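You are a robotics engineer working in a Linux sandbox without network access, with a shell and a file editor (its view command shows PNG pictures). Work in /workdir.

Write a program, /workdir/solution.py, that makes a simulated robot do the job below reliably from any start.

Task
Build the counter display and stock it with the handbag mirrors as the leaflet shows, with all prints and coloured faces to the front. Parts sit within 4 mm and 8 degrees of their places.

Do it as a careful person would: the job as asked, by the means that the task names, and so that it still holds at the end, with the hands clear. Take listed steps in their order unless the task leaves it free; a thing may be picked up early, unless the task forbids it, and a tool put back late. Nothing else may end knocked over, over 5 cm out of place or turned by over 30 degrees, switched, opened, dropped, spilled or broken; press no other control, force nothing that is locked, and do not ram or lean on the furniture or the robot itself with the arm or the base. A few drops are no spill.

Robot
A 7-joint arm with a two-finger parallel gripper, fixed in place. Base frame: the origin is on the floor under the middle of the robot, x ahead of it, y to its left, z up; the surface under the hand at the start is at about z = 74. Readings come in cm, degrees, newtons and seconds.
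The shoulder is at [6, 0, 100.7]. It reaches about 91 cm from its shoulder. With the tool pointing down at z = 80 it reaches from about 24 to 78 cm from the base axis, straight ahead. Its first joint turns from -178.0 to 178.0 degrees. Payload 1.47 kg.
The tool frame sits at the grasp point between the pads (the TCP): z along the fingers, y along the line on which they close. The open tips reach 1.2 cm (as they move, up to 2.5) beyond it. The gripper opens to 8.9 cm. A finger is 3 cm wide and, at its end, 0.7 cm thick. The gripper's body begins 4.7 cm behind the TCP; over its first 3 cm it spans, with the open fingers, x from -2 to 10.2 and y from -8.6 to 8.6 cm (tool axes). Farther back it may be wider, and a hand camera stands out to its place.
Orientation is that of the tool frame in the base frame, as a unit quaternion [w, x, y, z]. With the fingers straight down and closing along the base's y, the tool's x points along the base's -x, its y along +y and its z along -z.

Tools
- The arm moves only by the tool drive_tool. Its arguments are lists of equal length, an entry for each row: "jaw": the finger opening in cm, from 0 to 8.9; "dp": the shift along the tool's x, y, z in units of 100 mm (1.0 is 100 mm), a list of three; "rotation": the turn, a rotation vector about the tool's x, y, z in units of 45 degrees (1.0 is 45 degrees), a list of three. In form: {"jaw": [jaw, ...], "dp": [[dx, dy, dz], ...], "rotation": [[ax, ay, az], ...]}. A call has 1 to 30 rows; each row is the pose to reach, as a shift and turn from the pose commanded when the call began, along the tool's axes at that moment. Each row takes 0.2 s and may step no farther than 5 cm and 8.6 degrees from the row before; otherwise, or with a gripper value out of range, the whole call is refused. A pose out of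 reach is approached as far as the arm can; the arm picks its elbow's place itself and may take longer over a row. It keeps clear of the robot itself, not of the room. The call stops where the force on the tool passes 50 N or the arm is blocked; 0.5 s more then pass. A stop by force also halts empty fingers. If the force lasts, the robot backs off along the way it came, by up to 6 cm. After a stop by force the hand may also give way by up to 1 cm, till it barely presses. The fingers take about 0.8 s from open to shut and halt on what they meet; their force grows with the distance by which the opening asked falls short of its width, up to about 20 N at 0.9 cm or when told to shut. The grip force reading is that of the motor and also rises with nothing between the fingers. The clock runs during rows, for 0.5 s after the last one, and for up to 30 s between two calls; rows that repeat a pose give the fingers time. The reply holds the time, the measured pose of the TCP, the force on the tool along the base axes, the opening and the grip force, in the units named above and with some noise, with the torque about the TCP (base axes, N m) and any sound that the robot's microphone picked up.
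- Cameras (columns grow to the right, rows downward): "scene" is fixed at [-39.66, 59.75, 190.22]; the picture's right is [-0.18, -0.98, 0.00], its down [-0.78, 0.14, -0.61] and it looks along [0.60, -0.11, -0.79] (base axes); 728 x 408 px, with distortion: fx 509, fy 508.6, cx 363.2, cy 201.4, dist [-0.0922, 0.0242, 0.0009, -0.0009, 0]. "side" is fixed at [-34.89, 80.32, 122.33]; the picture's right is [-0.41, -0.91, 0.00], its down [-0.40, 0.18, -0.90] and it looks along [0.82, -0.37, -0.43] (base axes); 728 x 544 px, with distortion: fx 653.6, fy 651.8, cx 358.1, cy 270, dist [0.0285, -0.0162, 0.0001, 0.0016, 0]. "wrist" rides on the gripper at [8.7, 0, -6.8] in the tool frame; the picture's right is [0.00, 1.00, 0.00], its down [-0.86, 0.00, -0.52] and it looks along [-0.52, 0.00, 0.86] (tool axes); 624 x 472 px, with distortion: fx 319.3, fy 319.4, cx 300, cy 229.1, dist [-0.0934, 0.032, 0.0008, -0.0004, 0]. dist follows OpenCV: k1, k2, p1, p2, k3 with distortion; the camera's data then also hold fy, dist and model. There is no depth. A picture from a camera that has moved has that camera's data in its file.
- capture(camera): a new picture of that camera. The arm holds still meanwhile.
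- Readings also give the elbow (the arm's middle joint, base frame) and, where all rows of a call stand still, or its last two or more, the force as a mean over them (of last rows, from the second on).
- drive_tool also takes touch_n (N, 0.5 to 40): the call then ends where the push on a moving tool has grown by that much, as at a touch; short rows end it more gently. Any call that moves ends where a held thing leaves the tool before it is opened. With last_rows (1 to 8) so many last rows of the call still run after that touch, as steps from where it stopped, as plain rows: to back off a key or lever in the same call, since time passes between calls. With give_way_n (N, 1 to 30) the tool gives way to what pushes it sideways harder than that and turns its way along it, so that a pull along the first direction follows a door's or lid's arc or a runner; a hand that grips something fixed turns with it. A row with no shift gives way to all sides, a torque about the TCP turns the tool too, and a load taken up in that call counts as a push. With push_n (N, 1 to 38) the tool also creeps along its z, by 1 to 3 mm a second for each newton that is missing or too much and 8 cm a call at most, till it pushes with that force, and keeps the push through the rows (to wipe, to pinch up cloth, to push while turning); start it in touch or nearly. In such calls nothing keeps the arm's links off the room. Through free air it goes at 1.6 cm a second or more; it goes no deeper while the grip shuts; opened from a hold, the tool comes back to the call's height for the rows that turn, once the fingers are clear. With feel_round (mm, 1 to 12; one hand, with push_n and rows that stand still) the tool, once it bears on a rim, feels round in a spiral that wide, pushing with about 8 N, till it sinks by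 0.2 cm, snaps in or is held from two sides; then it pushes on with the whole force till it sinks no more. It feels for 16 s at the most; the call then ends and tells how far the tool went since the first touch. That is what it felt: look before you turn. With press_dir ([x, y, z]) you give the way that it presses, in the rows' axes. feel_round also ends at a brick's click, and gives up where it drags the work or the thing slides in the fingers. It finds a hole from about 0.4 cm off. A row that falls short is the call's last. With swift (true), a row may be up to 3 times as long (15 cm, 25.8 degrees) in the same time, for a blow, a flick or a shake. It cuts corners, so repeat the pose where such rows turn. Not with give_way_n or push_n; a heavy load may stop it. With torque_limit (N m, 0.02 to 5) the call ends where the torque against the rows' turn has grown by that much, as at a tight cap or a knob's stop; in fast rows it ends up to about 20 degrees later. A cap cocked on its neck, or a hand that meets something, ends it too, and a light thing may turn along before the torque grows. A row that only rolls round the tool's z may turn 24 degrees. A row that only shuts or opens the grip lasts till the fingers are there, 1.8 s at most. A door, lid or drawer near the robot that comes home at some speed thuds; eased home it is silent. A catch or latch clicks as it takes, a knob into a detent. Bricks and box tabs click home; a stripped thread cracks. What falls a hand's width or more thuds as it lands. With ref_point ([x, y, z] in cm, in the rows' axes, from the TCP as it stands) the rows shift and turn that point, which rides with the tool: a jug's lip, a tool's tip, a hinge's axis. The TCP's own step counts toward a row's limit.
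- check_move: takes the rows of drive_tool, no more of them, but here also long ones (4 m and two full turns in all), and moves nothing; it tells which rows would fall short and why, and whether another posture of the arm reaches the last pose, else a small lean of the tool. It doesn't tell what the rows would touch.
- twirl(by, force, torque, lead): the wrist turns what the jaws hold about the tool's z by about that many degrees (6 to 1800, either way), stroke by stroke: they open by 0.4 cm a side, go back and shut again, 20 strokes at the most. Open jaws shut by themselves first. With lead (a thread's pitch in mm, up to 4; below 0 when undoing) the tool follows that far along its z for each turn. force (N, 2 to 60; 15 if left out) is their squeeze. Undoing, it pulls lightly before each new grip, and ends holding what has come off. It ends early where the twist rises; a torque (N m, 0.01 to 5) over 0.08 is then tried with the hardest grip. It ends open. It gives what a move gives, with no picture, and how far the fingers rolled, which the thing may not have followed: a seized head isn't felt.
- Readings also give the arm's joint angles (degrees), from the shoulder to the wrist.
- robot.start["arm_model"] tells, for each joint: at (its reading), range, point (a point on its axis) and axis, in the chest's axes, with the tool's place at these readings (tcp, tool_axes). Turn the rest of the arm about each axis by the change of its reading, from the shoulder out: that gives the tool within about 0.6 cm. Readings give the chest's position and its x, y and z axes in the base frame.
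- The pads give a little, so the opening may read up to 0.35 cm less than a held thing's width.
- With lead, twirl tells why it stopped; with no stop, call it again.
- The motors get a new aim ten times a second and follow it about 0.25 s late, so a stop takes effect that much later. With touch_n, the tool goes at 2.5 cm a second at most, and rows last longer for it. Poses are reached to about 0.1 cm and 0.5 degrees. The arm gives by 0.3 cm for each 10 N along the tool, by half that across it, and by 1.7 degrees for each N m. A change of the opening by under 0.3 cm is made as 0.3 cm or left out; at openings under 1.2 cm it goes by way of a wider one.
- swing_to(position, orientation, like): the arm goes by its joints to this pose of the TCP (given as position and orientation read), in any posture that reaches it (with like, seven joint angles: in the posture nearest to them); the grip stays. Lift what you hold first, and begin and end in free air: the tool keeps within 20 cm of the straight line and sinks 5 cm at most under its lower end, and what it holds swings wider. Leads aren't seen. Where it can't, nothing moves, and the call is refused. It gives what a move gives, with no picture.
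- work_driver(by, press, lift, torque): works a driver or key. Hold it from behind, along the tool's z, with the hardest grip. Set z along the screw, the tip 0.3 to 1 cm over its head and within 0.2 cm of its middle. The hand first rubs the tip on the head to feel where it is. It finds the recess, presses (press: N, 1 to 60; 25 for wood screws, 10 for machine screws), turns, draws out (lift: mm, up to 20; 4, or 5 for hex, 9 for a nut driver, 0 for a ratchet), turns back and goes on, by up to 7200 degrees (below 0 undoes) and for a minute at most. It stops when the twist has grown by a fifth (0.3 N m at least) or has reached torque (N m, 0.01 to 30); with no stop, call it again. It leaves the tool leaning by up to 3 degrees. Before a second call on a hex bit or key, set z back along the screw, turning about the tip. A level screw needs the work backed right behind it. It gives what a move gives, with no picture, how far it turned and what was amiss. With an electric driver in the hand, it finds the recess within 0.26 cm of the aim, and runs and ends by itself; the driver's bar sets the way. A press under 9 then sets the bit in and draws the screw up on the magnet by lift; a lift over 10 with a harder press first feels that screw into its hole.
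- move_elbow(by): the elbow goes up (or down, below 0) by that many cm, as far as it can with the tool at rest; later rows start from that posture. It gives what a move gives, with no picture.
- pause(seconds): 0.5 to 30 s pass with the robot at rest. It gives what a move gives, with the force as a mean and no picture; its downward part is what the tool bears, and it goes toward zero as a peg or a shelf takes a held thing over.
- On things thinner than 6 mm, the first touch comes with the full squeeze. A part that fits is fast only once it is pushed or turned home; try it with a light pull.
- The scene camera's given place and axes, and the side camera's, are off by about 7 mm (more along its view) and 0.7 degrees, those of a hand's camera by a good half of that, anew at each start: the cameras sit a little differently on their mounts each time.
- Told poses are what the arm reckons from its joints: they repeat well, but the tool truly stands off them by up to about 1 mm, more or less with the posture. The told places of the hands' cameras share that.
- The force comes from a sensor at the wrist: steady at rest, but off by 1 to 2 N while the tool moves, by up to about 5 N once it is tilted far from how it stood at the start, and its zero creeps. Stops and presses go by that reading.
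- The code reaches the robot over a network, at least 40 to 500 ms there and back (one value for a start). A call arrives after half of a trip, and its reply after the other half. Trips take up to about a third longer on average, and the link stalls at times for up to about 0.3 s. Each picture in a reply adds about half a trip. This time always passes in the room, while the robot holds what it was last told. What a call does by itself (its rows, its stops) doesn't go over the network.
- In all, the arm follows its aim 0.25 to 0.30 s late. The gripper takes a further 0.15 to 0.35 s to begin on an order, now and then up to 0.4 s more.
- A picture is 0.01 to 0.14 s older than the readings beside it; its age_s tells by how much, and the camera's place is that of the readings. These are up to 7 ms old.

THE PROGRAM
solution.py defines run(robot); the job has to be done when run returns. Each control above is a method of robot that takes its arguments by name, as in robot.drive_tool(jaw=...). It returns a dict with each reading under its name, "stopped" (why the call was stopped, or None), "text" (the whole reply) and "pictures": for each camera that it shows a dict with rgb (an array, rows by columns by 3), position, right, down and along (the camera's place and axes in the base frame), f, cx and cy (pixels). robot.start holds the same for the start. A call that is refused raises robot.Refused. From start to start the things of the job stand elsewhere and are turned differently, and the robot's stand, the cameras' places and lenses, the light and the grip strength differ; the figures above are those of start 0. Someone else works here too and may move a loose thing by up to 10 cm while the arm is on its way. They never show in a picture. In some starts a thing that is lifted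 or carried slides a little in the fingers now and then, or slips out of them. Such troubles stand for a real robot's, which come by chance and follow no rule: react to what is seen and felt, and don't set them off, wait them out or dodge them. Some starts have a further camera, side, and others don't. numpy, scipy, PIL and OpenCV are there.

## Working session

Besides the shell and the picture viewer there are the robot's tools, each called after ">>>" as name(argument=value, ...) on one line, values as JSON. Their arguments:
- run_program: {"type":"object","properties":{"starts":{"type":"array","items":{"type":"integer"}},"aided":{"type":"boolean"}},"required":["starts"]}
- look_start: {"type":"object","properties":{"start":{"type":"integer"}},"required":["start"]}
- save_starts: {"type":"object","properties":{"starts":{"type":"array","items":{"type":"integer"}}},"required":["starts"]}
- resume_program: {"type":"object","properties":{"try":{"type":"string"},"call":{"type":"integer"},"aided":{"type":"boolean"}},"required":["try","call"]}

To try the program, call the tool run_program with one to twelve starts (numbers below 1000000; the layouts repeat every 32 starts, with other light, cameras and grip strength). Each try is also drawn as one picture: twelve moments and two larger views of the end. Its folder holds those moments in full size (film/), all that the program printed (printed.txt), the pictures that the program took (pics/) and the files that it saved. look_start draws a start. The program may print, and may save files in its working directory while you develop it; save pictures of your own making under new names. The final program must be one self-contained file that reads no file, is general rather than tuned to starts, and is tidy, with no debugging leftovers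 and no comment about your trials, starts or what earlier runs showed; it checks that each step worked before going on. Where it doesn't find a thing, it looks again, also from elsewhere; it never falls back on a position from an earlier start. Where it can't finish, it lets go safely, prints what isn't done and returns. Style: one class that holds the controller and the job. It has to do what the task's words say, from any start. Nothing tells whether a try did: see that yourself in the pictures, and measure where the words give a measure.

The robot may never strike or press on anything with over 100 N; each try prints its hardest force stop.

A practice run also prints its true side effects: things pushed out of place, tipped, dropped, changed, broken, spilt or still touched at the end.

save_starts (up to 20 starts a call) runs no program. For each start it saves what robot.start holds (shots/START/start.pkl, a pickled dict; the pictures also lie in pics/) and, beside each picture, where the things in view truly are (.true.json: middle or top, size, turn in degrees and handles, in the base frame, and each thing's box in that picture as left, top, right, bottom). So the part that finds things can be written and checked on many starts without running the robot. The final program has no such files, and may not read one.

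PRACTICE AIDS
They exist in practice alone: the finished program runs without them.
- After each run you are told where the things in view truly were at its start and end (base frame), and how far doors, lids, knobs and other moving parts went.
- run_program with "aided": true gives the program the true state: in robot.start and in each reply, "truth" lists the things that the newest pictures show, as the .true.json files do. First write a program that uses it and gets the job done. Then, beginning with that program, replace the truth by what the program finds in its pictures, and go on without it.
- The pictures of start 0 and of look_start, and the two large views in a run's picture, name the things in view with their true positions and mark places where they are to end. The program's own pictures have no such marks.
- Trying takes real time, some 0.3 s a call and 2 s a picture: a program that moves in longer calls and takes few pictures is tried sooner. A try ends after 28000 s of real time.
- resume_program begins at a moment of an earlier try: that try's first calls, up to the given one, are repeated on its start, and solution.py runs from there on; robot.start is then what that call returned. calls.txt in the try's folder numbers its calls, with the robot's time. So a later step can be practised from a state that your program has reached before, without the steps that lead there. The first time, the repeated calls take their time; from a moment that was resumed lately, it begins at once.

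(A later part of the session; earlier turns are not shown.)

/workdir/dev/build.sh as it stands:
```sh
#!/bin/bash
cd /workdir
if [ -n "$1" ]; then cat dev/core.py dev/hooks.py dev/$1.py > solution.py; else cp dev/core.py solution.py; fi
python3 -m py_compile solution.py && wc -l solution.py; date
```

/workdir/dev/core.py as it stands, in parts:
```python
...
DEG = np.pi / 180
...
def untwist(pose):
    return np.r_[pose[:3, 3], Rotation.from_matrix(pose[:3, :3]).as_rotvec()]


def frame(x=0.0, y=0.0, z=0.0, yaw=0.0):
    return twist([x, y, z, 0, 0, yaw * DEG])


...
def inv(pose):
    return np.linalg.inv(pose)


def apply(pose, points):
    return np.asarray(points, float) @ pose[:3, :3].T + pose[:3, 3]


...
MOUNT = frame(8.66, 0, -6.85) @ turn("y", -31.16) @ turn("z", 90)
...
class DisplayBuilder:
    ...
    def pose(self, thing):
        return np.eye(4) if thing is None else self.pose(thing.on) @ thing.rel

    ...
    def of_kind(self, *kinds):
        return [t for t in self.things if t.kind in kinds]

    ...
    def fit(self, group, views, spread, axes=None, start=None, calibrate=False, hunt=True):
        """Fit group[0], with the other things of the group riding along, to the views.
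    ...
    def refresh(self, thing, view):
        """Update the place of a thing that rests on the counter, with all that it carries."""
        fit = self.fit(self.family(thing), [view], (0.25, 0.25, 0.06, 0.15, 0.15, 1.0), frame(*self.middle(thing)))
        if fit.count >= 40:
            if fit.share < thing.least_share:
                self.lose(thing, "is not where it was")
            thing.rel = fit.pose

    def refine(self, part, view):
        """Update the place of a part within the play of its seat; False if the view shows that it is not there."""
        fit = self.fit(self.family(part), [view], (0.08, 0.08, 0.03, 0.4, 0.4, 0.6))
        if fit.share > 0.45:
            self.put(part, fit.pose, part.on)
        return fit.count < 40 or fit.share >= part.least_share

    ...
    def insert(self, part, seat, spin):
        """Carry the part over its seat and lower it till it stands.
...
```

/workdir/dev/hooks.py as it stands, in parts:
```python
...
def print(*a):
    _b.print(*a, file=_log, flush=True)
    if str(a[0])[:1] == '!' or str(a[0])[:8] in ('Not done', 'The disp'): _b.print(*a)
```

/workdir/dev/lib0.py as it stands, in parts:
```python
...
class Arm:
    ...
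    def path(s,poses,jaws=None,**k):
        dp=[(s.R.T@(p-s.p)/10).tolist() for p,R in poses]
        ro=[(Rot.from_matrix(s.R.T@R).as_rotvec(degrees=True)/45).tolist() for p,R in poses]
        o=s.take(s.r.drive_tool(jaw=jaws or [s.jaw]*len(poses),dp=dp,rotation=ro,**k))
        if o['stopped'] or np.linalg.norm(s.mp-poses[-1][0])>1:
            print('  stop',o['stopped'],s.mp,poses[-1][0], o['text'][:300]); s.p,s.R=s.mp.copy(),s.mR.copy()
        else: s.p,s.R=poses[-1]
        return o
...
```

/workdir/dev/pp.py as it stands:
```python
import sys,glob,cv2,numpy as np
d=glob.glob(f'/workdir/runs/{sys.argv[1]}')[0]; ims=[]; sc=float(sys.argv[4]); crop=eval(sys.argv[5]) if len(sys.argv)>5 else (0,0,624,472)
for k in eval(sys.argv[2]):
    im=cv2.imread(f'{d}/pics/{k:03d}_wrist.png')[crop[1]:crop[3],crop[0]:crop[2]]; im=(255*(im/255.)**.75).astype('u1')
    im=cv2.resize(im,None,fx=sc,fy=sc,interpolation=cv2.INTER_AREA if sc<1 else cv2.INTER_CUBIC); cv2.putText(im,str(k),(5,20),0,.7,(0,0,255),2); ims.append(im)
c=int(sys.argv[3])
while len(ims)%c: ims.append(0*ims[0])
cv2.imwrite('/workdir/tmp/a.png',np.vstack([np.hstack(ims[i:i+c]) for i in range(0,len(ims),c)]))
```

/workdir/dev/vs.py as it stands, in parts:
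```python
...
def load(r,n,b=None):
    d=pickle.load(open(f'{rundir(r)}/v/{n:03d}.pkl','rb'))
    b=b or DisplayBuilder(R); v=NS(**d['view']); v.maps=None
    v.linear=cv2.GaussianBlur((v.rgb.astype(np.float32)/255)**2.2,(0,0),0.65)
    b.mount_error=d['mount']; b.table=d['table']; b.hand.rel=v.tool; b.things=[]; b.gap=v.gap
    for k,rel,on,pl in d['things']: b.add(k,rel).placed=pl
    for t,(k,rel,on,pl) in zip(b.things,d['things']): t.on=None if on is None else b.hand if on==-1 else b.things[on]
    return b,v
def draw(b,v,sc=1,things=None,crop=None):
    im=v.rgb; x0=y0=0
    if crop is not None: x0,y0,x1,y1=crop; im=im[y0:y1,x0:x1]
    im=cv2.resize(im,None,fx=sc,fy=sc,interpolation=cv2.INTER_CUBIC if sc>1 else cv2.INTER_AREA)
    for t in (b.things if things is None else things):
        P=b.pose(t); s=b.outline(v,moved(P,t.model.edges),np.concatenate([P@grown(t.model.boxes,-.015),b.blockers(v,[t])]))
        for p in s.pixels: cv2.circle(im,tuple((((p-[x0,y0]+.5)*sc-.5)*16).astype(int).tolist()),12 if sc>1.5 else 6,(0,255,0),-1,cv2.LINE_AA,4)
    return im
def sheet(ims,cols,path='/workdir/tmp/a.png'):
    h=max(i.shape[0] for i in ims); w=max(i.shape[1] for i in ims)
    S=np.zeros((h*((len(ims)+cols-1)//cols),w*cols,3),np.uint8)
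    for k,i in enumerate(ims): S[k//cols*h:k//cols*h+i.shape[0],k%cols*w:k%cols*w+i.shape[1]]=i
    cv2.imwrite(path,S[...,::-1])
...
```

```bash
cd /workdir && python3 dev/pp.py 030_start149 "[401,405,410,413,418,425]" 2 1.0; sed -n 360,400p runs/030_start149/calls.txt | cut -c1-250; cat dev/hooks.py; cat dev/exp8.py; cat dev/vs.py
```

```text
360 636.0 s drive_tool
361 636.1 s capture
362 638.7 s drive_tool
363 641.3 s swing_to
364 643.2 s drive_tool
365 643.4 s capture
366 644.8 s drive_tool
367 646.9 s drive_tool
368 647.0 s capture
369 648.5 s drive_tool
370 649.6 s drive_tool
371 653.1 s drive_tool
372 654.6 s drive_tool
373 654.8 s capture
374 656.2 s drive_tool
375 657.3 s drive_tool
376 664.0 s drive_tool
377 667.4 s drive_tool
378 668.7 s drive_tool
379 670.8 s drive_tool
380 670.9 s capture
381 674.6 s drive_tool
382 676.6 s swing_to
383 678.9 s drive_tool
384 679.0 s capture
385 680.4 s drive_tool
386 683.3 s drive_tool
387 683.5 s capture
388 684.9 s drive_tool
389 686.3 s drive_tool
390 688.2 s drive_tool
391 688.4 s capture
392 691.7 s drive_tool
393 694.8 s swing_to
394 697.9 s swing_to
395 699.7 s drive_tool
396 699.9 s capture
397 701.3 s drive_tool
398 703.4 s drive_tool
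399 703.6 s capture
400 705.0 s drive_tool


# ======== development hooks
import pickle, time, os
np.set_printoptions(precision=3, suppress=True, linewidth=170)
def p6(T):
    d = untwist(T); return np.round(np.r_[d[:3], d[3:] / DEG], 2).tolist()
MID = {'side': 3.85, 'step': 0.9, 'post': 9.65, 'ticket': 1.6, 'header': 2.75}
class Spy:
    def __init__(s, robot, b): s._r, s._b = robot, b
    def __getattr__(s, k): return getattr(s._r, k)
    def capture(s, **k):
        s._b.shot = s._r.capture(**k); return s._b.shot
    def swing_to(s, **k):
        q0, t0 = np.round(s._b.joints / DEG).tolist(), s._b.last['t']
        try: r = s._r.swing_to(**k)
        except s._r.Refused as e:
            print('   swing REFUSED', str(e)[:200], q0, np.round(k['like']).tolist(), np.round(s._b.tool[:3, 3]).tolist(), np.round(k['position']).tolist()); raise
        d = np.abs(np.array(r['joint angles']) - k['like']).max()
        if d > 6 or r['t'] - t0 > 7: print('   swing OFF', round(d), 'dt', round(r['t'] - t0, 1), q0, np.round(k['like']).tolist(), np.round(r['joint angles']).tolist())
        return r
class Dev(DisplayBuilder):
    nv = 0
    def __init__(self, robot):
        super().__init__(robot); self.robot = Spy(robot, self)
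    def take_reply(self, r):
        self.last = r; self.force = np.array(r.get("mean force", r["ft_force"]))
        extra = [l for l in r['text'].split('\n') if l.split(':')[0] not in r or 'sound' in l.split(':')[0] or 'heard' in l]
        if extra or r['stopped']: print('   reply t', r['t'], (r['stopped'] or '')[:70], extra)
        return super().take_reply(r)
    def glide(self, goal, pace=3.0, **o):
        r = super().glide(goal, pace, **o)
        if ('touch_n' in o or 'push_n' in o) and getattr(self, 'verbose', 1): print('     glide', pace, o, 'err', p6(frame(*(self.tool[:3,3]-goal[:3,3])) @ twist(np.r_[0,0,0,untwist(self.tool @ inv(goal))[3:]])), 'F', self.force)
        return r
    def plan_for(self, seat):
        t0 = time.time(); p = super().plan_for(seat)
        if p is None: return p
        G = p.start.pose @ p.grip.tool; E = p.end.pose @ p.grip.tool
        print(f" plan {p.part.kind} -> {p.end.name} cost {p.cost:.2f} pinch {p6(p.grip.tool @ p.grip.pinch)[:3]} w {p.grip.width} gcost {p.grip.cost} look {np.round(p.grip.tool[:3,0],2)} z {np.round(p.grip.tool[:3,2],2)} worldz {np.round(G[:3,2],2)} -> {np.round(E[:3,2],2)} open {p.grip.opening} {time.time()-t0:.1f}s")
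        return p
    def drag(self, part, tool, shift):
        print(f"  nudge {part.kind} {np.round(shift, 1).tolist()} from {np.round(self.middle(part), 1).tolist()} tilt {np.arccos(min(1, -tool[2, 2])) / DEG:.0f}"); super().drag(part, tool, shift)
    def fill(self, seat):
        print('\n==', seat.name, 't', self.last['t']); super().fill(seat)
    def inspect(self):
        print('\n== inspect', 't', self.last['t']); super().inspect()
    def search(self, thing, views, centre, radius):
        q = getattr(self, 'quiet', 0); self.quiet = 1; t0 = time.time(); r = super().search(thing, views, centre, radius); self.quiet = q
        print(f"  search {thing.kind} r {radius} v{[v.n for v in views]} share {r.share:.2f} n {r.count} {p6(r.pose)} {time.time()-t0:.1f}s {self.true_off(thing, r.pose, views)}"); return r
    def true_off(self, thing, pose, views):
        T = [t for v in views for t in (getattr(v, 'truth', None) or [])]
        if not T: return ''
        c = apply(pose, [0, 0, MID.get(thing.kind, 3.0)]); t = min(T, key=lambda t: np.linalg.norm(c - t['centre']))
        return f"TRUE {t['name']} off {np.round(t['centre'] - c, 2)} tilt {t['tilt']} vs {np.arccos(min(1, pose[2, 2])) / DEG:.0f}"
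    def right_way_round(self, thing, views):
        self.quiet = 1; r = super().right_way_round(thing, views); self.quiet = 0
        print(f"  found? {thing.kind} v{[v.n for v in views]} share {r.share:.2f} n {r.count} {p6(r.pose)} {self.true_off(thing, r.pose, views)}"); return r
    def set_jaw(self, o):
        super().set_jaw(o)
        if o == 0: print('     shut', self.gap, self.last['grip_force'], self.force)
    def insert(self, part, seat, spin):
        super().insert(part, seat, spin); print('     seated', p6(inv(self.seat_pose(seat) @ spin) @ self.pose(part)))
    def snap(self):
        v = super().snap(); rep = self.shot; v.n = self.nv; self.nv += 1
        T = rep.get('truth'); T = v.truth = T if T is None or isinstance(T, list) else T['things']
        if T and self.riders(self.hand):
            p = self.riders(self.hand)[0]; c = apply(self.pose(p), [0, 0, MID.get(p.kind, 3.0)])
            t = min(T, key=lambda t: np.linalg.norm(c - t['centre']))
            print(f"     TRUTH v{v.n} {t['name']} off(tool axes) {np.round((t['centre'] - c) @ self.tool[:3, :3], 2)} dz {t['centre'][2] - c[2]:.2f} tilt {t['tilt']} vs {np.arccos(min(1, self.pose(p)[2, 2])) / DEG:.0f} yaw {(t['yaw'] - heading(self.pose(p)[:, 0]) + 90) % 180 - 90:.0f} gap {self.gap}")
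        os.makedirs('v', exist_ok=True)
        ix = lambda t: None if t is None else -1 if t is self.hand else [i for i, u in enumerate(self.things) if u is t][0]
        pickle.dump(dict(view={k: x for k, x in vars(v).items() if k not in ('linear', 'maps')}, mount=self.mount_error, table=self.table, t=self.last['t'],
                         things=[(t.kind, t.rel, ix(t.on), t.placed) for t in self.things]), open(f'v/{v.n:03d}.pkl', 'wb'))
        return v
    def fit(self, group, views, spread, axes=None, start=None, calibrate=False, hunt=True):
        t0 = time.time(); th = group[0]
        before = start if start is not None else th.rel if th.on is self.hand else self.pose(th)
        r = super().fit(group, views, spread, axes, start, calibrate, hunt)
        ax = before if axes is None else axes
        if getattr(self, 'quiet', 0): return r
        print(f"   fit {th.kind}{'*' if th.on is self.hand else ''}+{len(group)-1} v{[getattr(v,'n',-1) for v in views]} share {r.share:.2f} n {r.count} d {p6(inv(ax) @ r.pose @ inv(before) @ ax)} {time.time()-t0:.1f}s")
        return r
    def locate(self, thing, views, *a, **k):
        self.quiet = 1; t0 = time.time(); r = super().locate(thing, views, *a, **k); self.quiet = 0
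        print('  locate', thing.kind, r, p6(thing.rel), f'{time.time()-t0:.1f}s'); return r

import builtins as _b, sys as _s
_log = open('log.txt', 'w')
def print(*a):
    _b.print(*a, file=_log, flush=True)
    if str(a[0])[:1] == '!' or str(a[0])[:8] in ('Not done', 'The disp'): _b.print(*a)
def run(robot):
    b = Dev(robot); b.run(); print('! t', b.last['t'], 'views', b.nv)
"""contact sheet of a run's saved views: vs.py RUN "[ids]" [cols] [scale] [overlay]"""
import sys, glob, pickle, numpy as np, cv2
sys.path.insert(0,'/workdir/dev'); sys.path.insert(0,'/workdir/tmp')
import core as C
from core import *
from types import SimpleNamespace as NS
class R:
    start=pickle.load(open('/workdir/shots/16/start.pkl','rb'))
def rundir(r):
    r=str(r).split('_'); return sorted(glob.glob(f'/workdir/runs/{int(r[0]):03d}_start'+(r[1] if len(r)>1 else '*')))[0]
def load(r,n,b=None):
    d=pickle.load(open(f'{rundir(r)}/v/{n:03d}.pkl','rb'))
    b=b or DisplayBuilder(R); v=NS(**d['view']); v.maps=None
    v.linear=cv2.GaussianBlur((v.rgb.astype(np.float32)/255)**2.2,(0,0),0.65)
    b.mount_error=d['mount']; b.table=d['table']; b.hand.rel=v.tool; b.things=[]; b.gap=v.gap
    for k,rel,on,pl in d['things']: b.add(k,rel).placed=pl
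    for t,(k,rel,on,pl) in zip(b.things,d['things']): t.on=None if on is None else b.hand if on==-1 else b.things[on]
    return b,v
def draw(b,v,sc=1,things=None,crop=None):
    im=v.rgb; x0=y0=0
    if crop is not None: x0,y0,x1,y1=crop; im=im[y0:y1,x0:x1]
    im=cv2.resize(im,None,fx=sc,fy=sc,interpolation=cv2.INTER_CUBIC if sc>1 else cv2.INTER_AREA)
    for t in (b.things if things is None else things):
        P=b.pose(t); s=b.outline(v,moved(P,t.model.edges),np.concatenate([P@grown(t.model.boxes,-.015),b.blockers(v,[t])]))
        for p in s.pixels: cv2.circle(im,tuple((((p-[x0,y0]+.5)*sc-.5)*16).astype(int).tolist()),12 if sc>1.5 else 6,(0,255,0),-1,cv2.LINE_AA,4)
    return im
def sheet(ims,cols,path='/workdir/tmp/a.png'):
    h=max(i.shape[0] for i in ims); w=max(i.shape[1] for i in ims)
    S=np.zeros((h*((len(ims)+cols-1)//cols),w*cols,3),np.uint8)
    for k,i in enumerate(ims): S[k//cols*h:k//cols*h+i.shape[0],k%cols*w:k%cols*w+i.shape[1]]=i
    cv2.imwrite(path,S[...,::-1])
if __name__=='__main__':
    a=sys.argv; ids=list(eval(a[2])); cols=int(a[3]) if len(a)>3 else 3; sc=float(a[4]) if len(a)>4 else 1; ov=int(a[5]) if len(a)>5 else 0
    crop=eval(a[6]) if len(a)>6 else None
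    ims=[]
    for n in ids:
        b,v=load(a[1],n); im=draw(b,v,sc,None if ov else [],crop); im=np.ascontiguousarray(im)
        cv2.putText(im,str(n),(5,18),0,.6,(255,0,0),2); ims.append(im)
    sheet(ims,cols)
def ortho(b,v,P,x0,x1,y0,y1,res=60,grid=True):
    """plane z=0 of P"""
    X,Y=np.meshgrid(np.arange(x0,x1,1/res),np.arange(y1,y0,-1/res))
    px,ok=b.project(v,apply(P,np.stack([X,Y,0*X],-1)))
    im=cv2.remap(v.rgb,px.astype(np.float32),None,cv2.INTER_CUBIC); im[~ok]=0
    im=(255*(im/255.)**.7).astype(np.uint8)
    if grid:
        for x in np.arange(np.ceil(x0*2)/2,x1,.5):
            for y in np.arange(np.ceil(y0*2)/2,y1,.5): cv2.circle(im,(int(round((x-x0)*res)),int(round((y1-y)*res))),2 if x%1==0 and y%1==0 else 1,(0,255,0) if x*y else (255,0,0),-1)
    return im
```

View /workdir/tmp/a.png

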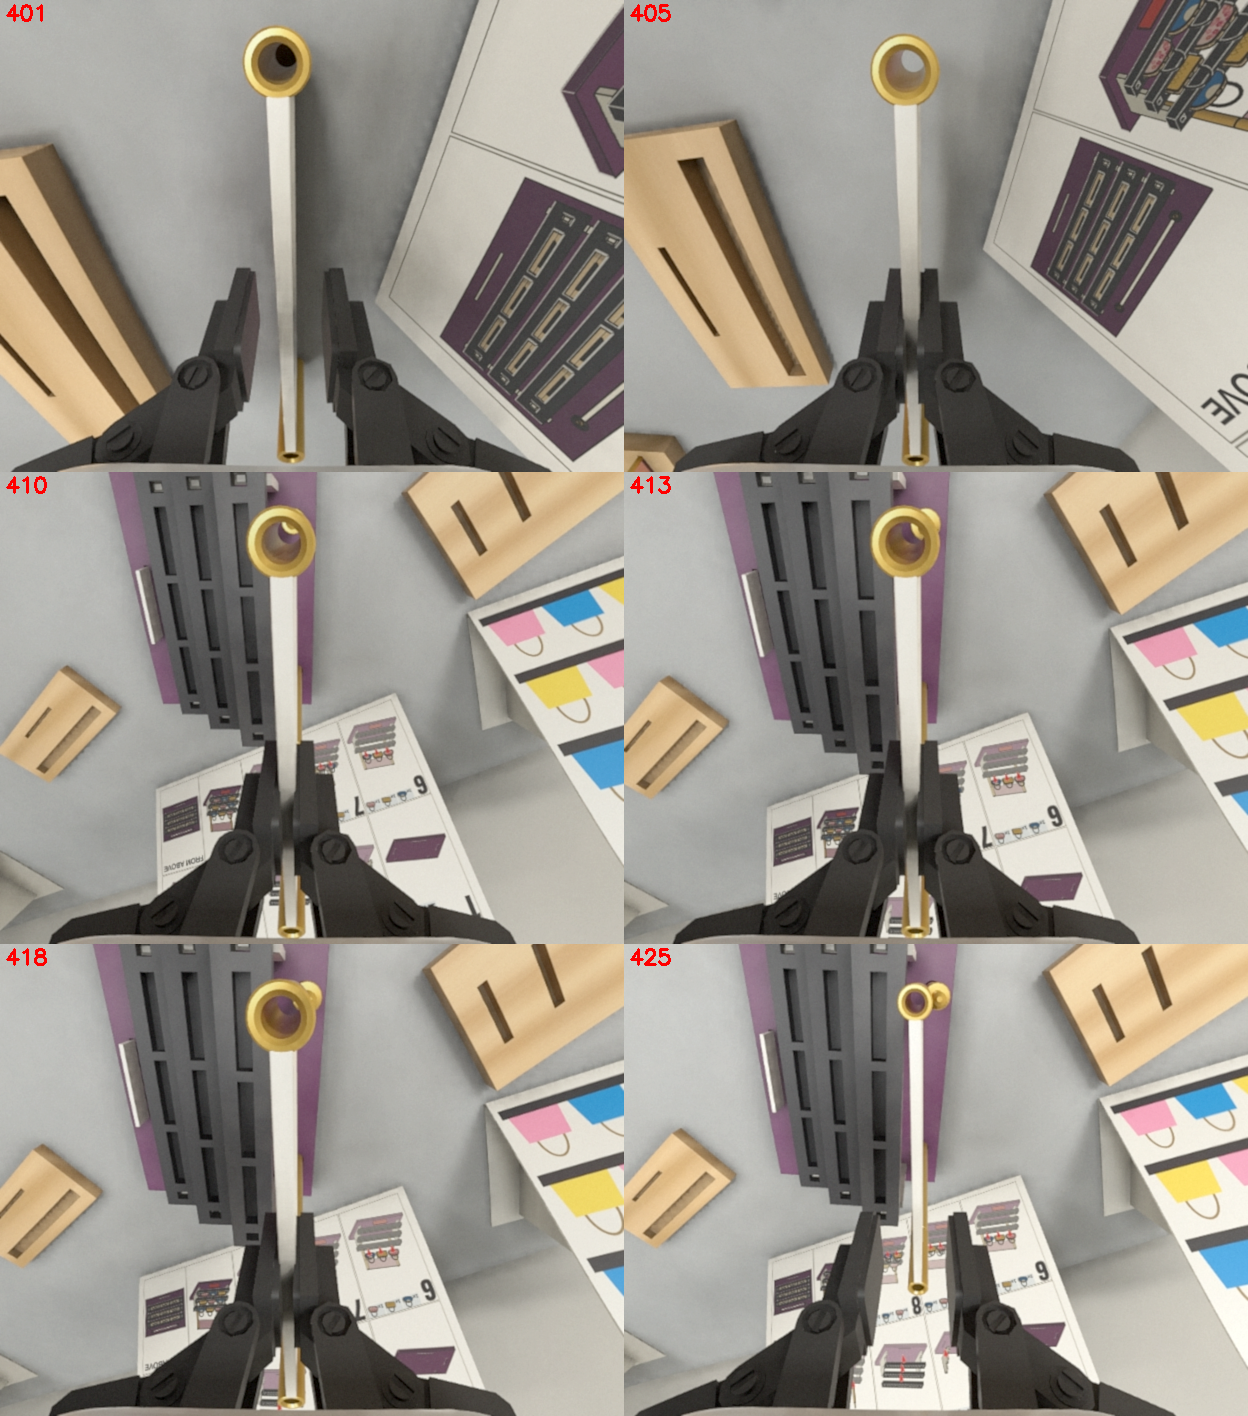

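```bash
cd /workdir && dev/build.sh exp8
```

```text
1899 solution.py
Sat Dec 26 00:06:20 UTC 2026
```

>>> run_program(starts=[149,150])

```text
start 149: the program ran to its end; ended at 915 s after 532 calls; force stops 0; side effects: none; picture: runs/031_start149/film.png
truly, at the start (base frame, cm): display base middle [49.8, 0.7, 75.0], turned -29.0 degrees; stepped side middle [53.9, 31.9, 80.4], turned -76.0 degrees; sign post middle [51.6, 36.9, 84.3], turned 104.0 degrees; stepped side middle [55.2, 27.0, 80.4], turned -76.0 degrees; sign post middle [55.5, 41.2, 84.3], turned 104.0 degrees; slotted step middle [28.9, -0.1, 74.9], turned 93.0 degrees; slotted step middle [31.1, -29.9, 74.9], turned -87.0 degrees; slotted step middle [40.9, -33.2, 74.9], turned -95.0 degrees; header sign middle [65.2, -26.2, 76.7], turned -83.0 degrees; price ticket middle [50.4, -33.9, 76.5], turned -78.0 degrees; handbag mirror middle [30.8, 39.0, 77.6], turned -100.0 degrees; handbag mirror middle [35.0, 38.2, 77.6], turned -100.0 degrees; handbag mirror middle [39.1, 37.5, 77.6], turned -100.0 degrees; handbag mirror middle [33.7, 30.9, 77.6], turned -100.0 degrees; handbag mirror middle [37.8, 30.1, 77.6], turned -100.0 degrees; handbag mirror middle [29.5, 31.6, 77.6], turned -100.0 degrees
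truly, at the end (base frame, cm): display base middle [49.8, 0.7, 75.0], turned -29.0 degrees; stepped side middle [59.6, -4.7, 80.1], turned -28.0 degrees; sign post middle [46.1, 11.8, 84.4], turned -92.0 degrees; stepped side middle [40.0, 6.0, 80.1], turned -28.0 degrees; sign post middle [61.1, 3.7, 84.4], turned 2.0 degrees; slotted step middle [51.9, 4.4, 85.0], turned 151.0 degrees; slotted step middle [49.8, 0.8, 82.0], turned -29.0 degrees; slotted step middle [47.9, -3.0, 79.0], turned -29.0 degrees; header sign middle [53.6, 7.8, 93.9], turned -29.0 degrees; price ticket middle [45.9, -6.5, 76.8], turned -29.0 degrees; handbag mirror middle [52.0, 4.3, 87.7], turned -29.0 degrees; handbag mirror middle [57.9, 1.2, 87.7], turned -28.0 degrees; handbag mirror middle [46.2, 7.6, 87.7], turned -28.0 degrees; handbag mirror middle [44.0, 3.9, 84.7], turned -29.0 degrees; handbag mirror middle [49.9, 0.7, 84.7], turned -29.0 degrees; handbag mirror middle [55.7, -2.4, 84.7], turned -29.0 degrees
The display is built and stocked.
! t 914.9 views 131

start 150: the program ran to its end; ended at 947 s after 547 calls; force stops 0; side effects: none; picture: runs/031_start150/film.png
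truly, at the start (base frame, cm): display base middle [50.6, 11.6, 75.0], turned -6.0 degrees; stepped side middle [60.3, 34.4, 80.4], turned -87.0 degrees; sign post middle [59.0, 39.8, 84.3], turned 93.0 degrees; stepped side middle [60.5, 29.4, 80.4], turned -87.0 degrees; sign post middle [63.7, 43.2, 84.3], turned 93.0 degrees; slotted step middle [33.6, -25.9, 74.9], turned -87.0 degrees; slotted step middle [41.4, -25.1, 74.9], turned -95.0 degrees; slotted step middle [54.2, -3.9, 74.9], turned -177.0 degrees; header sign middle [65.8, -19.0, 76.7], turned 87.0 degrees; price ticket middle [54.1, -24.5, 76.5], turned -82.0 degrees; handbag mirror middle [33.7, 44.7, 77.6], turned -86.0 degrees; handbag mirror middle [37.9, 45.0, 77.6], turned -86.0 degrees; handbag mirror middle [42.1, 45.3, 77.6], turned -86.0 degrees; handbag mirror middle [38.5, 37.5, 77.6], turned -86.0 degrees; handbag mirror middle [42.6, 37.8, 77.6], turned -86.0 degrees; handbag mirror middle [34.3, 37.2, 77.6], turned -86.0 degrees
truly, at the end (base frame, cm): display base middle [50.6, 11.6, 75.0], turned -6.0 degrees; stepped side middle [61.7, 10.4, 80.1], turned -5.0 degrees; sign post middle [42.9, 20.4, 84.4], turned -126.0 degrees; stepped side middle [39.4, 12.7, 80.1], turned -6.0 degrees; sign post middle [59.8, 18.7, 84.4], turned -36.0 degrees; slotted step middle [50.1, 7.4, 79.0], turned 174.0 degrees; slotted step middle [50.6, 11.5, 82.0], turned 174.0 degrees; slotted step middle [51.0, 15.7, 85.0], turned 174.0 degrees; header sign middle [51.3, 19.5, 93.9], turned -6.0 degrees; price ticket middle [49.8, 3.4, 76.8], turned -5.0 degrees; handbag mirror middle [50.9, 15.8, 87.7], turned -6.0 degrees; handbag mirror middle [57.6, 15.1, 87.7], turned -6.0 degrees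; handbag mirror middle [44.3, 16.4, 87.7], turned -7.0 degrees; handbag mirror middle [44.0, 12.3, 84.7], turned -6.0 degrees; handbag mirror middle [50.6, 11.6, 84.7], turned -6.0 degrees; handbag mirror middle [57.2, 10.8, 84.7], turned -7.0 degrees
The display is built and stocked.
! t 947.3 views 135
```

```bash
cd /workdir && dev/build.sh && python3 dev/st.py 31 | cut -c1-400; awk '/== header sign/,/== pink mirror of the top/' runs/031_start149/log.txt | cut -c1-200; sed -n 873,978p dev/core.py
```

```text
1806 solution.py
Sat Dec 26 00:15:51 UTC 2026
## 031_start149
   midste >seat c1 w3.6g0 [4 tries]
## 031_start150
   topste >seat c1 w3.6g0 <step is not where it was.> F(v43 0.90) >seat c1 w3.6g0
== header sign t 410.0
 plan header -> header sign cost 0.13 pinch [0.0, 0.0, 4.2] w 0.5 gcost 0.0 look [-1.  0. -0.] z [ 0.  0. -1.] worldz [ 0.01  0.   -1.  ] -> [ 0. -0. -1.] open 2.6 0.1s
   fit header+0 v[67] share 0.77 n 157 d [-0.0, -0.04, -0.02, -0.03, 0.09, -0.13] 0.2s
     glide 0.5 {'touch_n': 6} err [-0.02, 0.01, 0.01, 0.23, 0.0, 0.05] F [0.4 0.4 0.1]
   fit header+0 v[68] share 0.79 n 146 d [0.01, 0.06, -0.09, -0.04, 0.17, 0.09] 0.2s
     shut 0.49 26.5 [0.1  0.15 0.3 ]
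   fit header*+0 v[69] share 0.72 n 65 d [-0.0, 0.05, 0.0, 0.17, 0.01, 0.1] 0.1s
   fit header*+0 v[69] share 0.84 n 64 d [0.0, -0.01, -0.26, 1.5, 0.14, 0.11] 0.0s
   fit base+8 v[70] share 0.86 n 816 d [-0.03, 0.09, -0.05, -0.0, 0.01, -0.14] 0.2s
   fit post+0 v[70] share 0.00 n 0 d [0.0, 0.0, 0.0, 0.0, 0.0, -0.0] 0.0s
   fit post+0 v[70] share 0.95 n 26 d [-0.0, 0.01, 0.0, 0.25, 0.01, 0.0] 0.0s
   fit header*+0 v[70] share 0.78 n 65 d [0.0, 0.05, 0.0, 0.17, -0.06, 0.1] 0.0s
   fit header*+0 v[70] share 0.78 n 65 d [0.02, 0.06, -0.69, 0.24, -0.35, 0.07] 0.0s
     glide 0.5 {'touch_n': 8} err [-0.04, 0.02, -0.02, 0.17, -0.2, 0.37] F [ 0.3  0.4 -0.2]
   fit base+8 v[71] share 0.82 n 820 d [0.0, -0.0, -0.04, -0.02, -0.04, 0.06] 0.2s
   fit post+0 v[71] share 0.00 n 0 d [0.0, 0.0, 0.0, -0.0, -0.0, -0.0] 0.0s
   fit post+0 v[71] share 0.95 n 17 d [-0.0, 0.0, -0.0, -0.12, -0.0, 0.0] 0.0s
   fit header*+0 v[71] share 0.80 n 65 d [0.01, 0.05, 0.0, 0.18, -0.06, 0.1] 0.0s
   fit header*+0 v[71] share 0.77 n 65 d [0.0, 0.06, -0.67, 0.22, -0.54, 0.08] 0.0s
     glide 0.5 {'touch_n': 8} err [0.03, 0.03, -0.01, 0.17, -0.2, 0.37] F [ 0.   0.6 -0.1]
   reply t 450.7 stopped in row 14: the force on the tool changed by as much as was ask []
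     glide 0.1 {'touch_n': 5} err [0.03, 0.03, 0.88, 0.09, -0.06, -0.11] F [0.3 0.4 0.6]
     seated [0.01, 0.03, 0.08, 0.1, -0.01, -0.29]
   fit base+9 v[72] share 0.82 n 1175 d [-0.01, 0.01, -0.03, -0.04, 0.0, -0.05] 0.2s
   fit header+0 v[72] share 0.86 n 155 d [0.03, 0.01, -0.01, -0.25, 0.04, -0.26] 0.0s

== pink mirror of the top row t 454.2
            rows, offsets, weights, trust = (np.concatenate(v) for v in (rows, offsets, weights, trust))
            drift = np.r_[untwist(inv(axes) @ pose @ inv(prior) @ axes), untwist(self.mount_error)][:len(doubt)]
            step = np.zeros(len(doubt))
            for _ in range(4):
                miss = offsets - rows @ step
                weight = weights * trust / (1 + (miss / (0.3 * reach)) ** 2) ** 1.5
                weight /= 0.6 ** 2 * max(1, len(rows) / 150)
                normal = rows.T @ (rows * weight[:, None]) + np.diag(doubt ** -2)
                step = np.linalg.solve(normal, rows.T @ (weight * offsets) - drift / doubt ** 2)
            pose = axes @ twist(step[:6]) @ inv(axes) @ pose
            if calibrate:
                self.mount_error = self.mount_error @ twist(step[6:])
        share = (trust * weights * np.exp(-(miss / 1.1) ** 4)).sum() / max(trust.sum(), 1)
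        return SimpleNamespace(pose=pose, share=share, count=len(rows))

    def vantage(self, target, azimuth, pitch, distance):
        """Tool pose from which the hand camera looks at the target, pitch degrees down."""
        tool = downward(azimuth, 58.84 - pitch)
        camera = tool @ MOUNT
        return frame(*(np.asarray(target) - camera[:3, 2] * distance - camera[:3, 3])) @ tool

    # ------------------------------------------------------------ finding things

    def overview(self, azimuths, radius=47.0):
        """Pictures from high above the counter, in these directions from the shoulder."""
        views = []
        for azimuth in azimuths:
            spot = apply(frame(*self.shoulder[:2], self.table, azimuth), [radius + 9, 0, 0])
            with suppress(NoWay):
                self.travel(self.vantage(spot, azimuth + 180, 100, 52))
                views.append(self.snap())
        return views or [self.snap()]

    def look_at(self, target, azimuth, pitch, distance):
        """A picture of the target from as near to the wished side as the arm can safely come; or None."""
        obstacles = self.obstacles()
        for swing, steeper, farther in sorted(product((0, 20, -20, 45, -45), (0, 12, 25), (0, 6, 13)),
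                                              key=lambda c: abs(c[0]) + 1.5 * c[1] + 3 * c[2]):
            tool = self.vantage(target, azimuth + swing, min(pitch + steeper, 100), distance + farther)
            if np.linalg.norm((tool[:3, 3] - self.shoulder)[:2]) < 68 and self.clearance([tool], obstacles) > 3.5:
                joints = self.posture(tool)
                if joints is not None and self.strain(joints) < 3 and self.link_clearance([joints], obstacles) > 3:
                    with suppress(NoWay):
                        self.travel(tool)
                        return self.snap()
        return None

    def look_round(self, target, distance, swing=0):
        """Pictures of the target from above and from three sides."""
        azimuth = heading(target - self.shoulder)
        views = [self.look_at(target, azimuth + swing + side, pitch, distance)
                 for side, pitch in ((-100, 62), (180, 85), (100, 62), (20, 60))]
        views = [view for view in views if view is not None]
        return views if len(views) > 1 else views + self.overview((azimuth - 15, azimuth + 15))

    def colours_at(self, view, points, but=()):
        """Colours, taken against the counter, of those of the points that the view shows."""
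        pixels, shown = self.project(view, points)
        shown &= ~hidden(points, self.camera(view)[:3, 3], self.blockers(view, but))
        columns, rows = np.round(pixels[shown]).astype(int).T
        return log_colour(view.linear[rows, columns]) - self.counter

    def read_counter(self, views, centre, reach):
        """Take the commonest near-grey colour on the counter round the centre as the reference for all colours."""
        points = np.c_[centre + self.random.uniform(-reach, reach, (4000, 2)), np.full(4000, self.table)]
        colours = np.vstack([self.colours_at(view, points) for view in views]) + self.counter
        near = (np.abs(colours[:, 1:]) < 0.4).all(1)
        for _ in range(5):
            self.counter = np.median(colours[near], 0)
            near = (np.abs(colours - self.counter) < (0.35, 0.08, 0.08)).all(1)

    def cues(self, thing, rest):
        """For each colour of the thing, as it lies in the given way: points that have it and points that do not."""
        if thing.kind in ("leaflet", "plan"):
            return [("white", *thing.model.probes)]
        cues = []
        for colour, parts in LOOKS[thing.kind].items():
            boxes = rest @ thing.model.boxes[parts]
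            low, high = corners(boxes).min((0, 1)), corners(boxes).max((0, 1))
            points = self.random.uniform(low - (2.5, 2.5, 0), high + (2.5, 2.5, 0), (20000, 3))
            layers = 1 if high[2] - low[2] < 3 or colour == "white" else 4
            points[:, 2] = high[2] - 0.15 - self.random.integers(layers, size=len(points)) * (high[2] - low[2]) / 5
            riders = [rest @ inv(self.pose(thing)) @ self.pose(t) @ t.model.boxes for t in self.family(thing)[1:]]
            if riders:
                points = points[~hidden(points, np.array([0, 0, 500.0]), np.concatenate(riders))]
            beside = within(points, grown(boxes, 2.0)) & ~within(points, grown(boxes, 0.7))
            cues.append((colour, points[within(points, boxes)][:90], points[beside][:90]))
        return cues

    def colour_map(self, views, colour, grid, heights):
        """For each height over the counter, how much of the colour the views show above the grid's points."""
        sums = {z: np.zeros((2, *grid.shape[:2]), np.float32) for z in heights}
        coarse, index = grid[::4, ::4], np.dstack(np.indices(grid.shape[:2], np.float32)[::-1] / 4)
        for view in views:
            match = likeness(log_colour(view.linear) - self.counter, colour)
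            image = np.dstack([match, np.ones(match.shape)]).astype(np.float32)
            for outline in self.project(view, corners(view.tool @ grown(hand_boxes(view.gap)[:10], 0.2)))[0]:
                cv2.fillConvexPoly(image, cv2.convexHull(outline.astype(np.int32)), (0, 0))
            for z, total in sums.items():
                pixels = self.project(view, np.dstack([coarse, np.full(coarse.shape[:2], self.table + z)]))[0]
                pixels = cv2.remap(pixels.astype(np.float32), index, None, cv2.INTER_LINEAR,
                                   borderMode=cv2.BORDER_REPLICATE)
                total += np.moveaxis(cv2.remap(image, pixels, None, cv2.INTER_LINEAR), 2, 0)
        return {z: match / (seen + 0.1) for z, (match, seen) in sums.items()}

    def propose(self, thing, views, rest, centre, radius, taken):
```

```bash
cd /workdir && cat > dev/t_149.py <<'E'
"""replay the header insertion of run 030 start 149 on its own pictures"""
import sys,json
sys.path.insert(0,'/workdir/dev')
from vs import *
def view(n,gap):
    f=f'/workdir/runs/030_start149/pics/{n}_wrist'; j=json.load(open(f+'.json')); rgb=cv2.imread(f+'.png')[...,::-1].copy()
    told=np.eye(4); u,_,vt=np.linalg.svd(np.array([j['right'],j['down'],j['along']]).T); told[:3]=np.c_[u@vt,j['position']]
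    return NS(rgb=rgb,linear=cv2.GaussianBlur((rgb.astype(np.float32)/255)**2.2,(0,0),0.65),told=told,tool=told@inv(MOUNT),gap=gap,focal=np.array([j['f'],j['fy']]),centre=np.array([j['cx'],j['cy']]),dist=j['dist'],maps=None)
def p6(T):
    d=untwist(T); return np.round(np.r_[d[:3],d[3:]/DEG],2).tolist()
if __name__=='__main__':
  ims=[]
  for seed in range(4):
    b,_=load('31_149',70); b.random=np.random.default_rng(seed)
    base=b.things[0]; posts=b.of_kind('post'); hd=b.of_kind('header')[0]
    v=view(401,2.6); b.hand.rel=v.tool
    hd.on=None; hd.rel=frame(65.2,-26.2,b.table,-83); hd.rel=b.fit([hd],[v],(.2,.2,.05,.2,.2,1)).pose
    rel=inv(v.tool)@hd.rel; hd.on=b.hand; hd.rel=rel
    v=view(405,.49); b.hand.rel=v.tool; f=b.fit([hd],[v],(.05,.1,.05,.4,.2,.5)); hd.rel=f.pose
    print('hold',p6(hd.rel),f.share)
    for n in (410,413,418):
        v=view(n,.49); b.hand.rel=v.tool; b.refresh(base,v)
        for p in posts:
            f=b.fit([p],[v],(0.08,0.08,0.03,0.4,0.4,0.6)); b.refine(p,v)
            print(n,'post foot',np.round(p.rel[:3,3],2),'top',np.round(apply(p.rel,[0,0,16.3]),2),'share %.2f n %d'%(f.share,f.count))
        print('    header in base',p6(inv(base.rel)@b.pose(hd)))
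        if seed==0: ims.append(draw(b,v,4,posts,(230,10,350,130)))
  sheet(ims,3)
E
python3 dev/t_149.py
```

```text
hold [-0.03, 0.04, 5.35, -0.06, -179.87, -0.18] 0.7442092361658472
410 post foot [-8.55  7.87  0.72] top [-8.52  7.48 17.01] share 0.49 n 12
410 post foot [8.44 7.98 0.73] top [ 8.34  7.8  17.03] share 0.96 n 26
    header in base [0.01, 7.81, 25.52, 0.64, -0.31, 0.24]
413 post foot [-8.55  7.87  0.72] top [-8.52  7.48 17.01] share 0.00 n 0
413 post foot [8.44 7.98 0.73] top [ 8.34  7.8  17.03] share 0.95 n 17
    header in base [0.0, 7.57, 21.25, 0.63, -0.26, 1.42]
418 post foot [-8.55  7.99  0.72] top [-8.53  7.85 17.02] share 0.89 n 39
418 post foot [8.44 7.98 0.73] top [ 8.34  7.82 17.03] share 0.95 n 17
    header in base [-0.0, 7.46, 21.24, 0.65, -0.18, 2.38]
hold [-0.03, -0.11, 5.36, 0.04, -179.8, -2.59] 0.7869240587017071
410 post foot [-8.55  7.91  0.72] top [-8.51  7.59 17.02] share 0.50 n 12
410 post foot [8.44 7.98 0.73] top [ 8.34  7.8  17.03] share 0.96 n 26
    header in base [-0.0, 7.65, 25.51, -0.89, -0.25, 0.18]
413 post foot [-8.55  7.99  0.72] top [-8.54  7.85 17.02] share 0.86 n 34
413 post foot [8.44 7.98 0.73] top [ 8.34  7.81 17.03] share 0.95 n 17
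    header in base [0.01, 7.42, 21.24, -0.93, -0.2, 1.32]
418 post foot [-8.55  7.99  0.72] top [-8.54  7.85 17.02] share 0.89 n 39
418 post foot [8.44 7.98 0.73] top [ 8.34  7.83 17.03] share 0.95 n 17
    header in base [-0.01, 7.31, 21.24, -0.88, -0.15, 2.32]
hold [-0.03, 0.04, 5.36, -0.02, -179.86, -0.12] 0.7220841600697683
410 post foot [-8.55  7.87  0.72] top [-8.52  7.49 17.01] share 0.64 n 13
410 post foot [8.44 7.98 0.73] top [ 8.34  7.8  17.03] share 0.96 n 26
    header in base [0.01, 7.81, 25.51, 0.67, -0.28, 0.22]
413 post foot [-8.55  7.87  0.72] top [-8.52  7.49 17.01] share 0.00 n 0
413 post foot [8.44 7.98 0.73] top [ 8.34  7.81 17.03] share 0.95 n 17
    header in base [0.0, 7.57, 21.24, 0.66, -0.24, 1.39]
418 post foot [-8.55  7.99  0.72] top [-8.54  7.85 17.02] share 0.89 n 39
418 post foot [8.44 7.98 0.73] top [ 8.34  7.83 17.03] share 0.95 n 17
    header in base [-0.01, 7.47, 21.23, 0.69, -0.17, 2.35]
hold [-0.03, 0.04, 5.35, -0.07, -179.87, -0.29] 0.74603421046409
410 post foot [-8.55  7.87  0.72] top [-8.52  7.49 17.01] share 0.64 n 13
410 post foot [8.44 7.98 0.73] top [ 8.34  7.8  17.03] share 0.96 n 26
    header in base [0.01, 7.8, 25.52, 0.57, -0.3, 0.24]
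413 post foot [-8.55  7.87  0.72] top [-8.52  7.49 17.01] share 0.00 n 0
413 post foot [8.44 7.98 0.73] top [ 8.34  7.81 17.03] share 0.95 n 17
    header in base [0.0, 7.57, 21.25, 0.55, -0.26, 1.42]
418 post foot [-8.55  8.    0.72] top [-8.53  7.85 17.02] share 0.89 n 39
418 post foot [8.44 7.98 0.73] top [ 8.34  7.83 17.03] share 0.95 n 17
    header in base [-0.0, 7.46, 21.24, 0.56, -0.18, 2.38]
```

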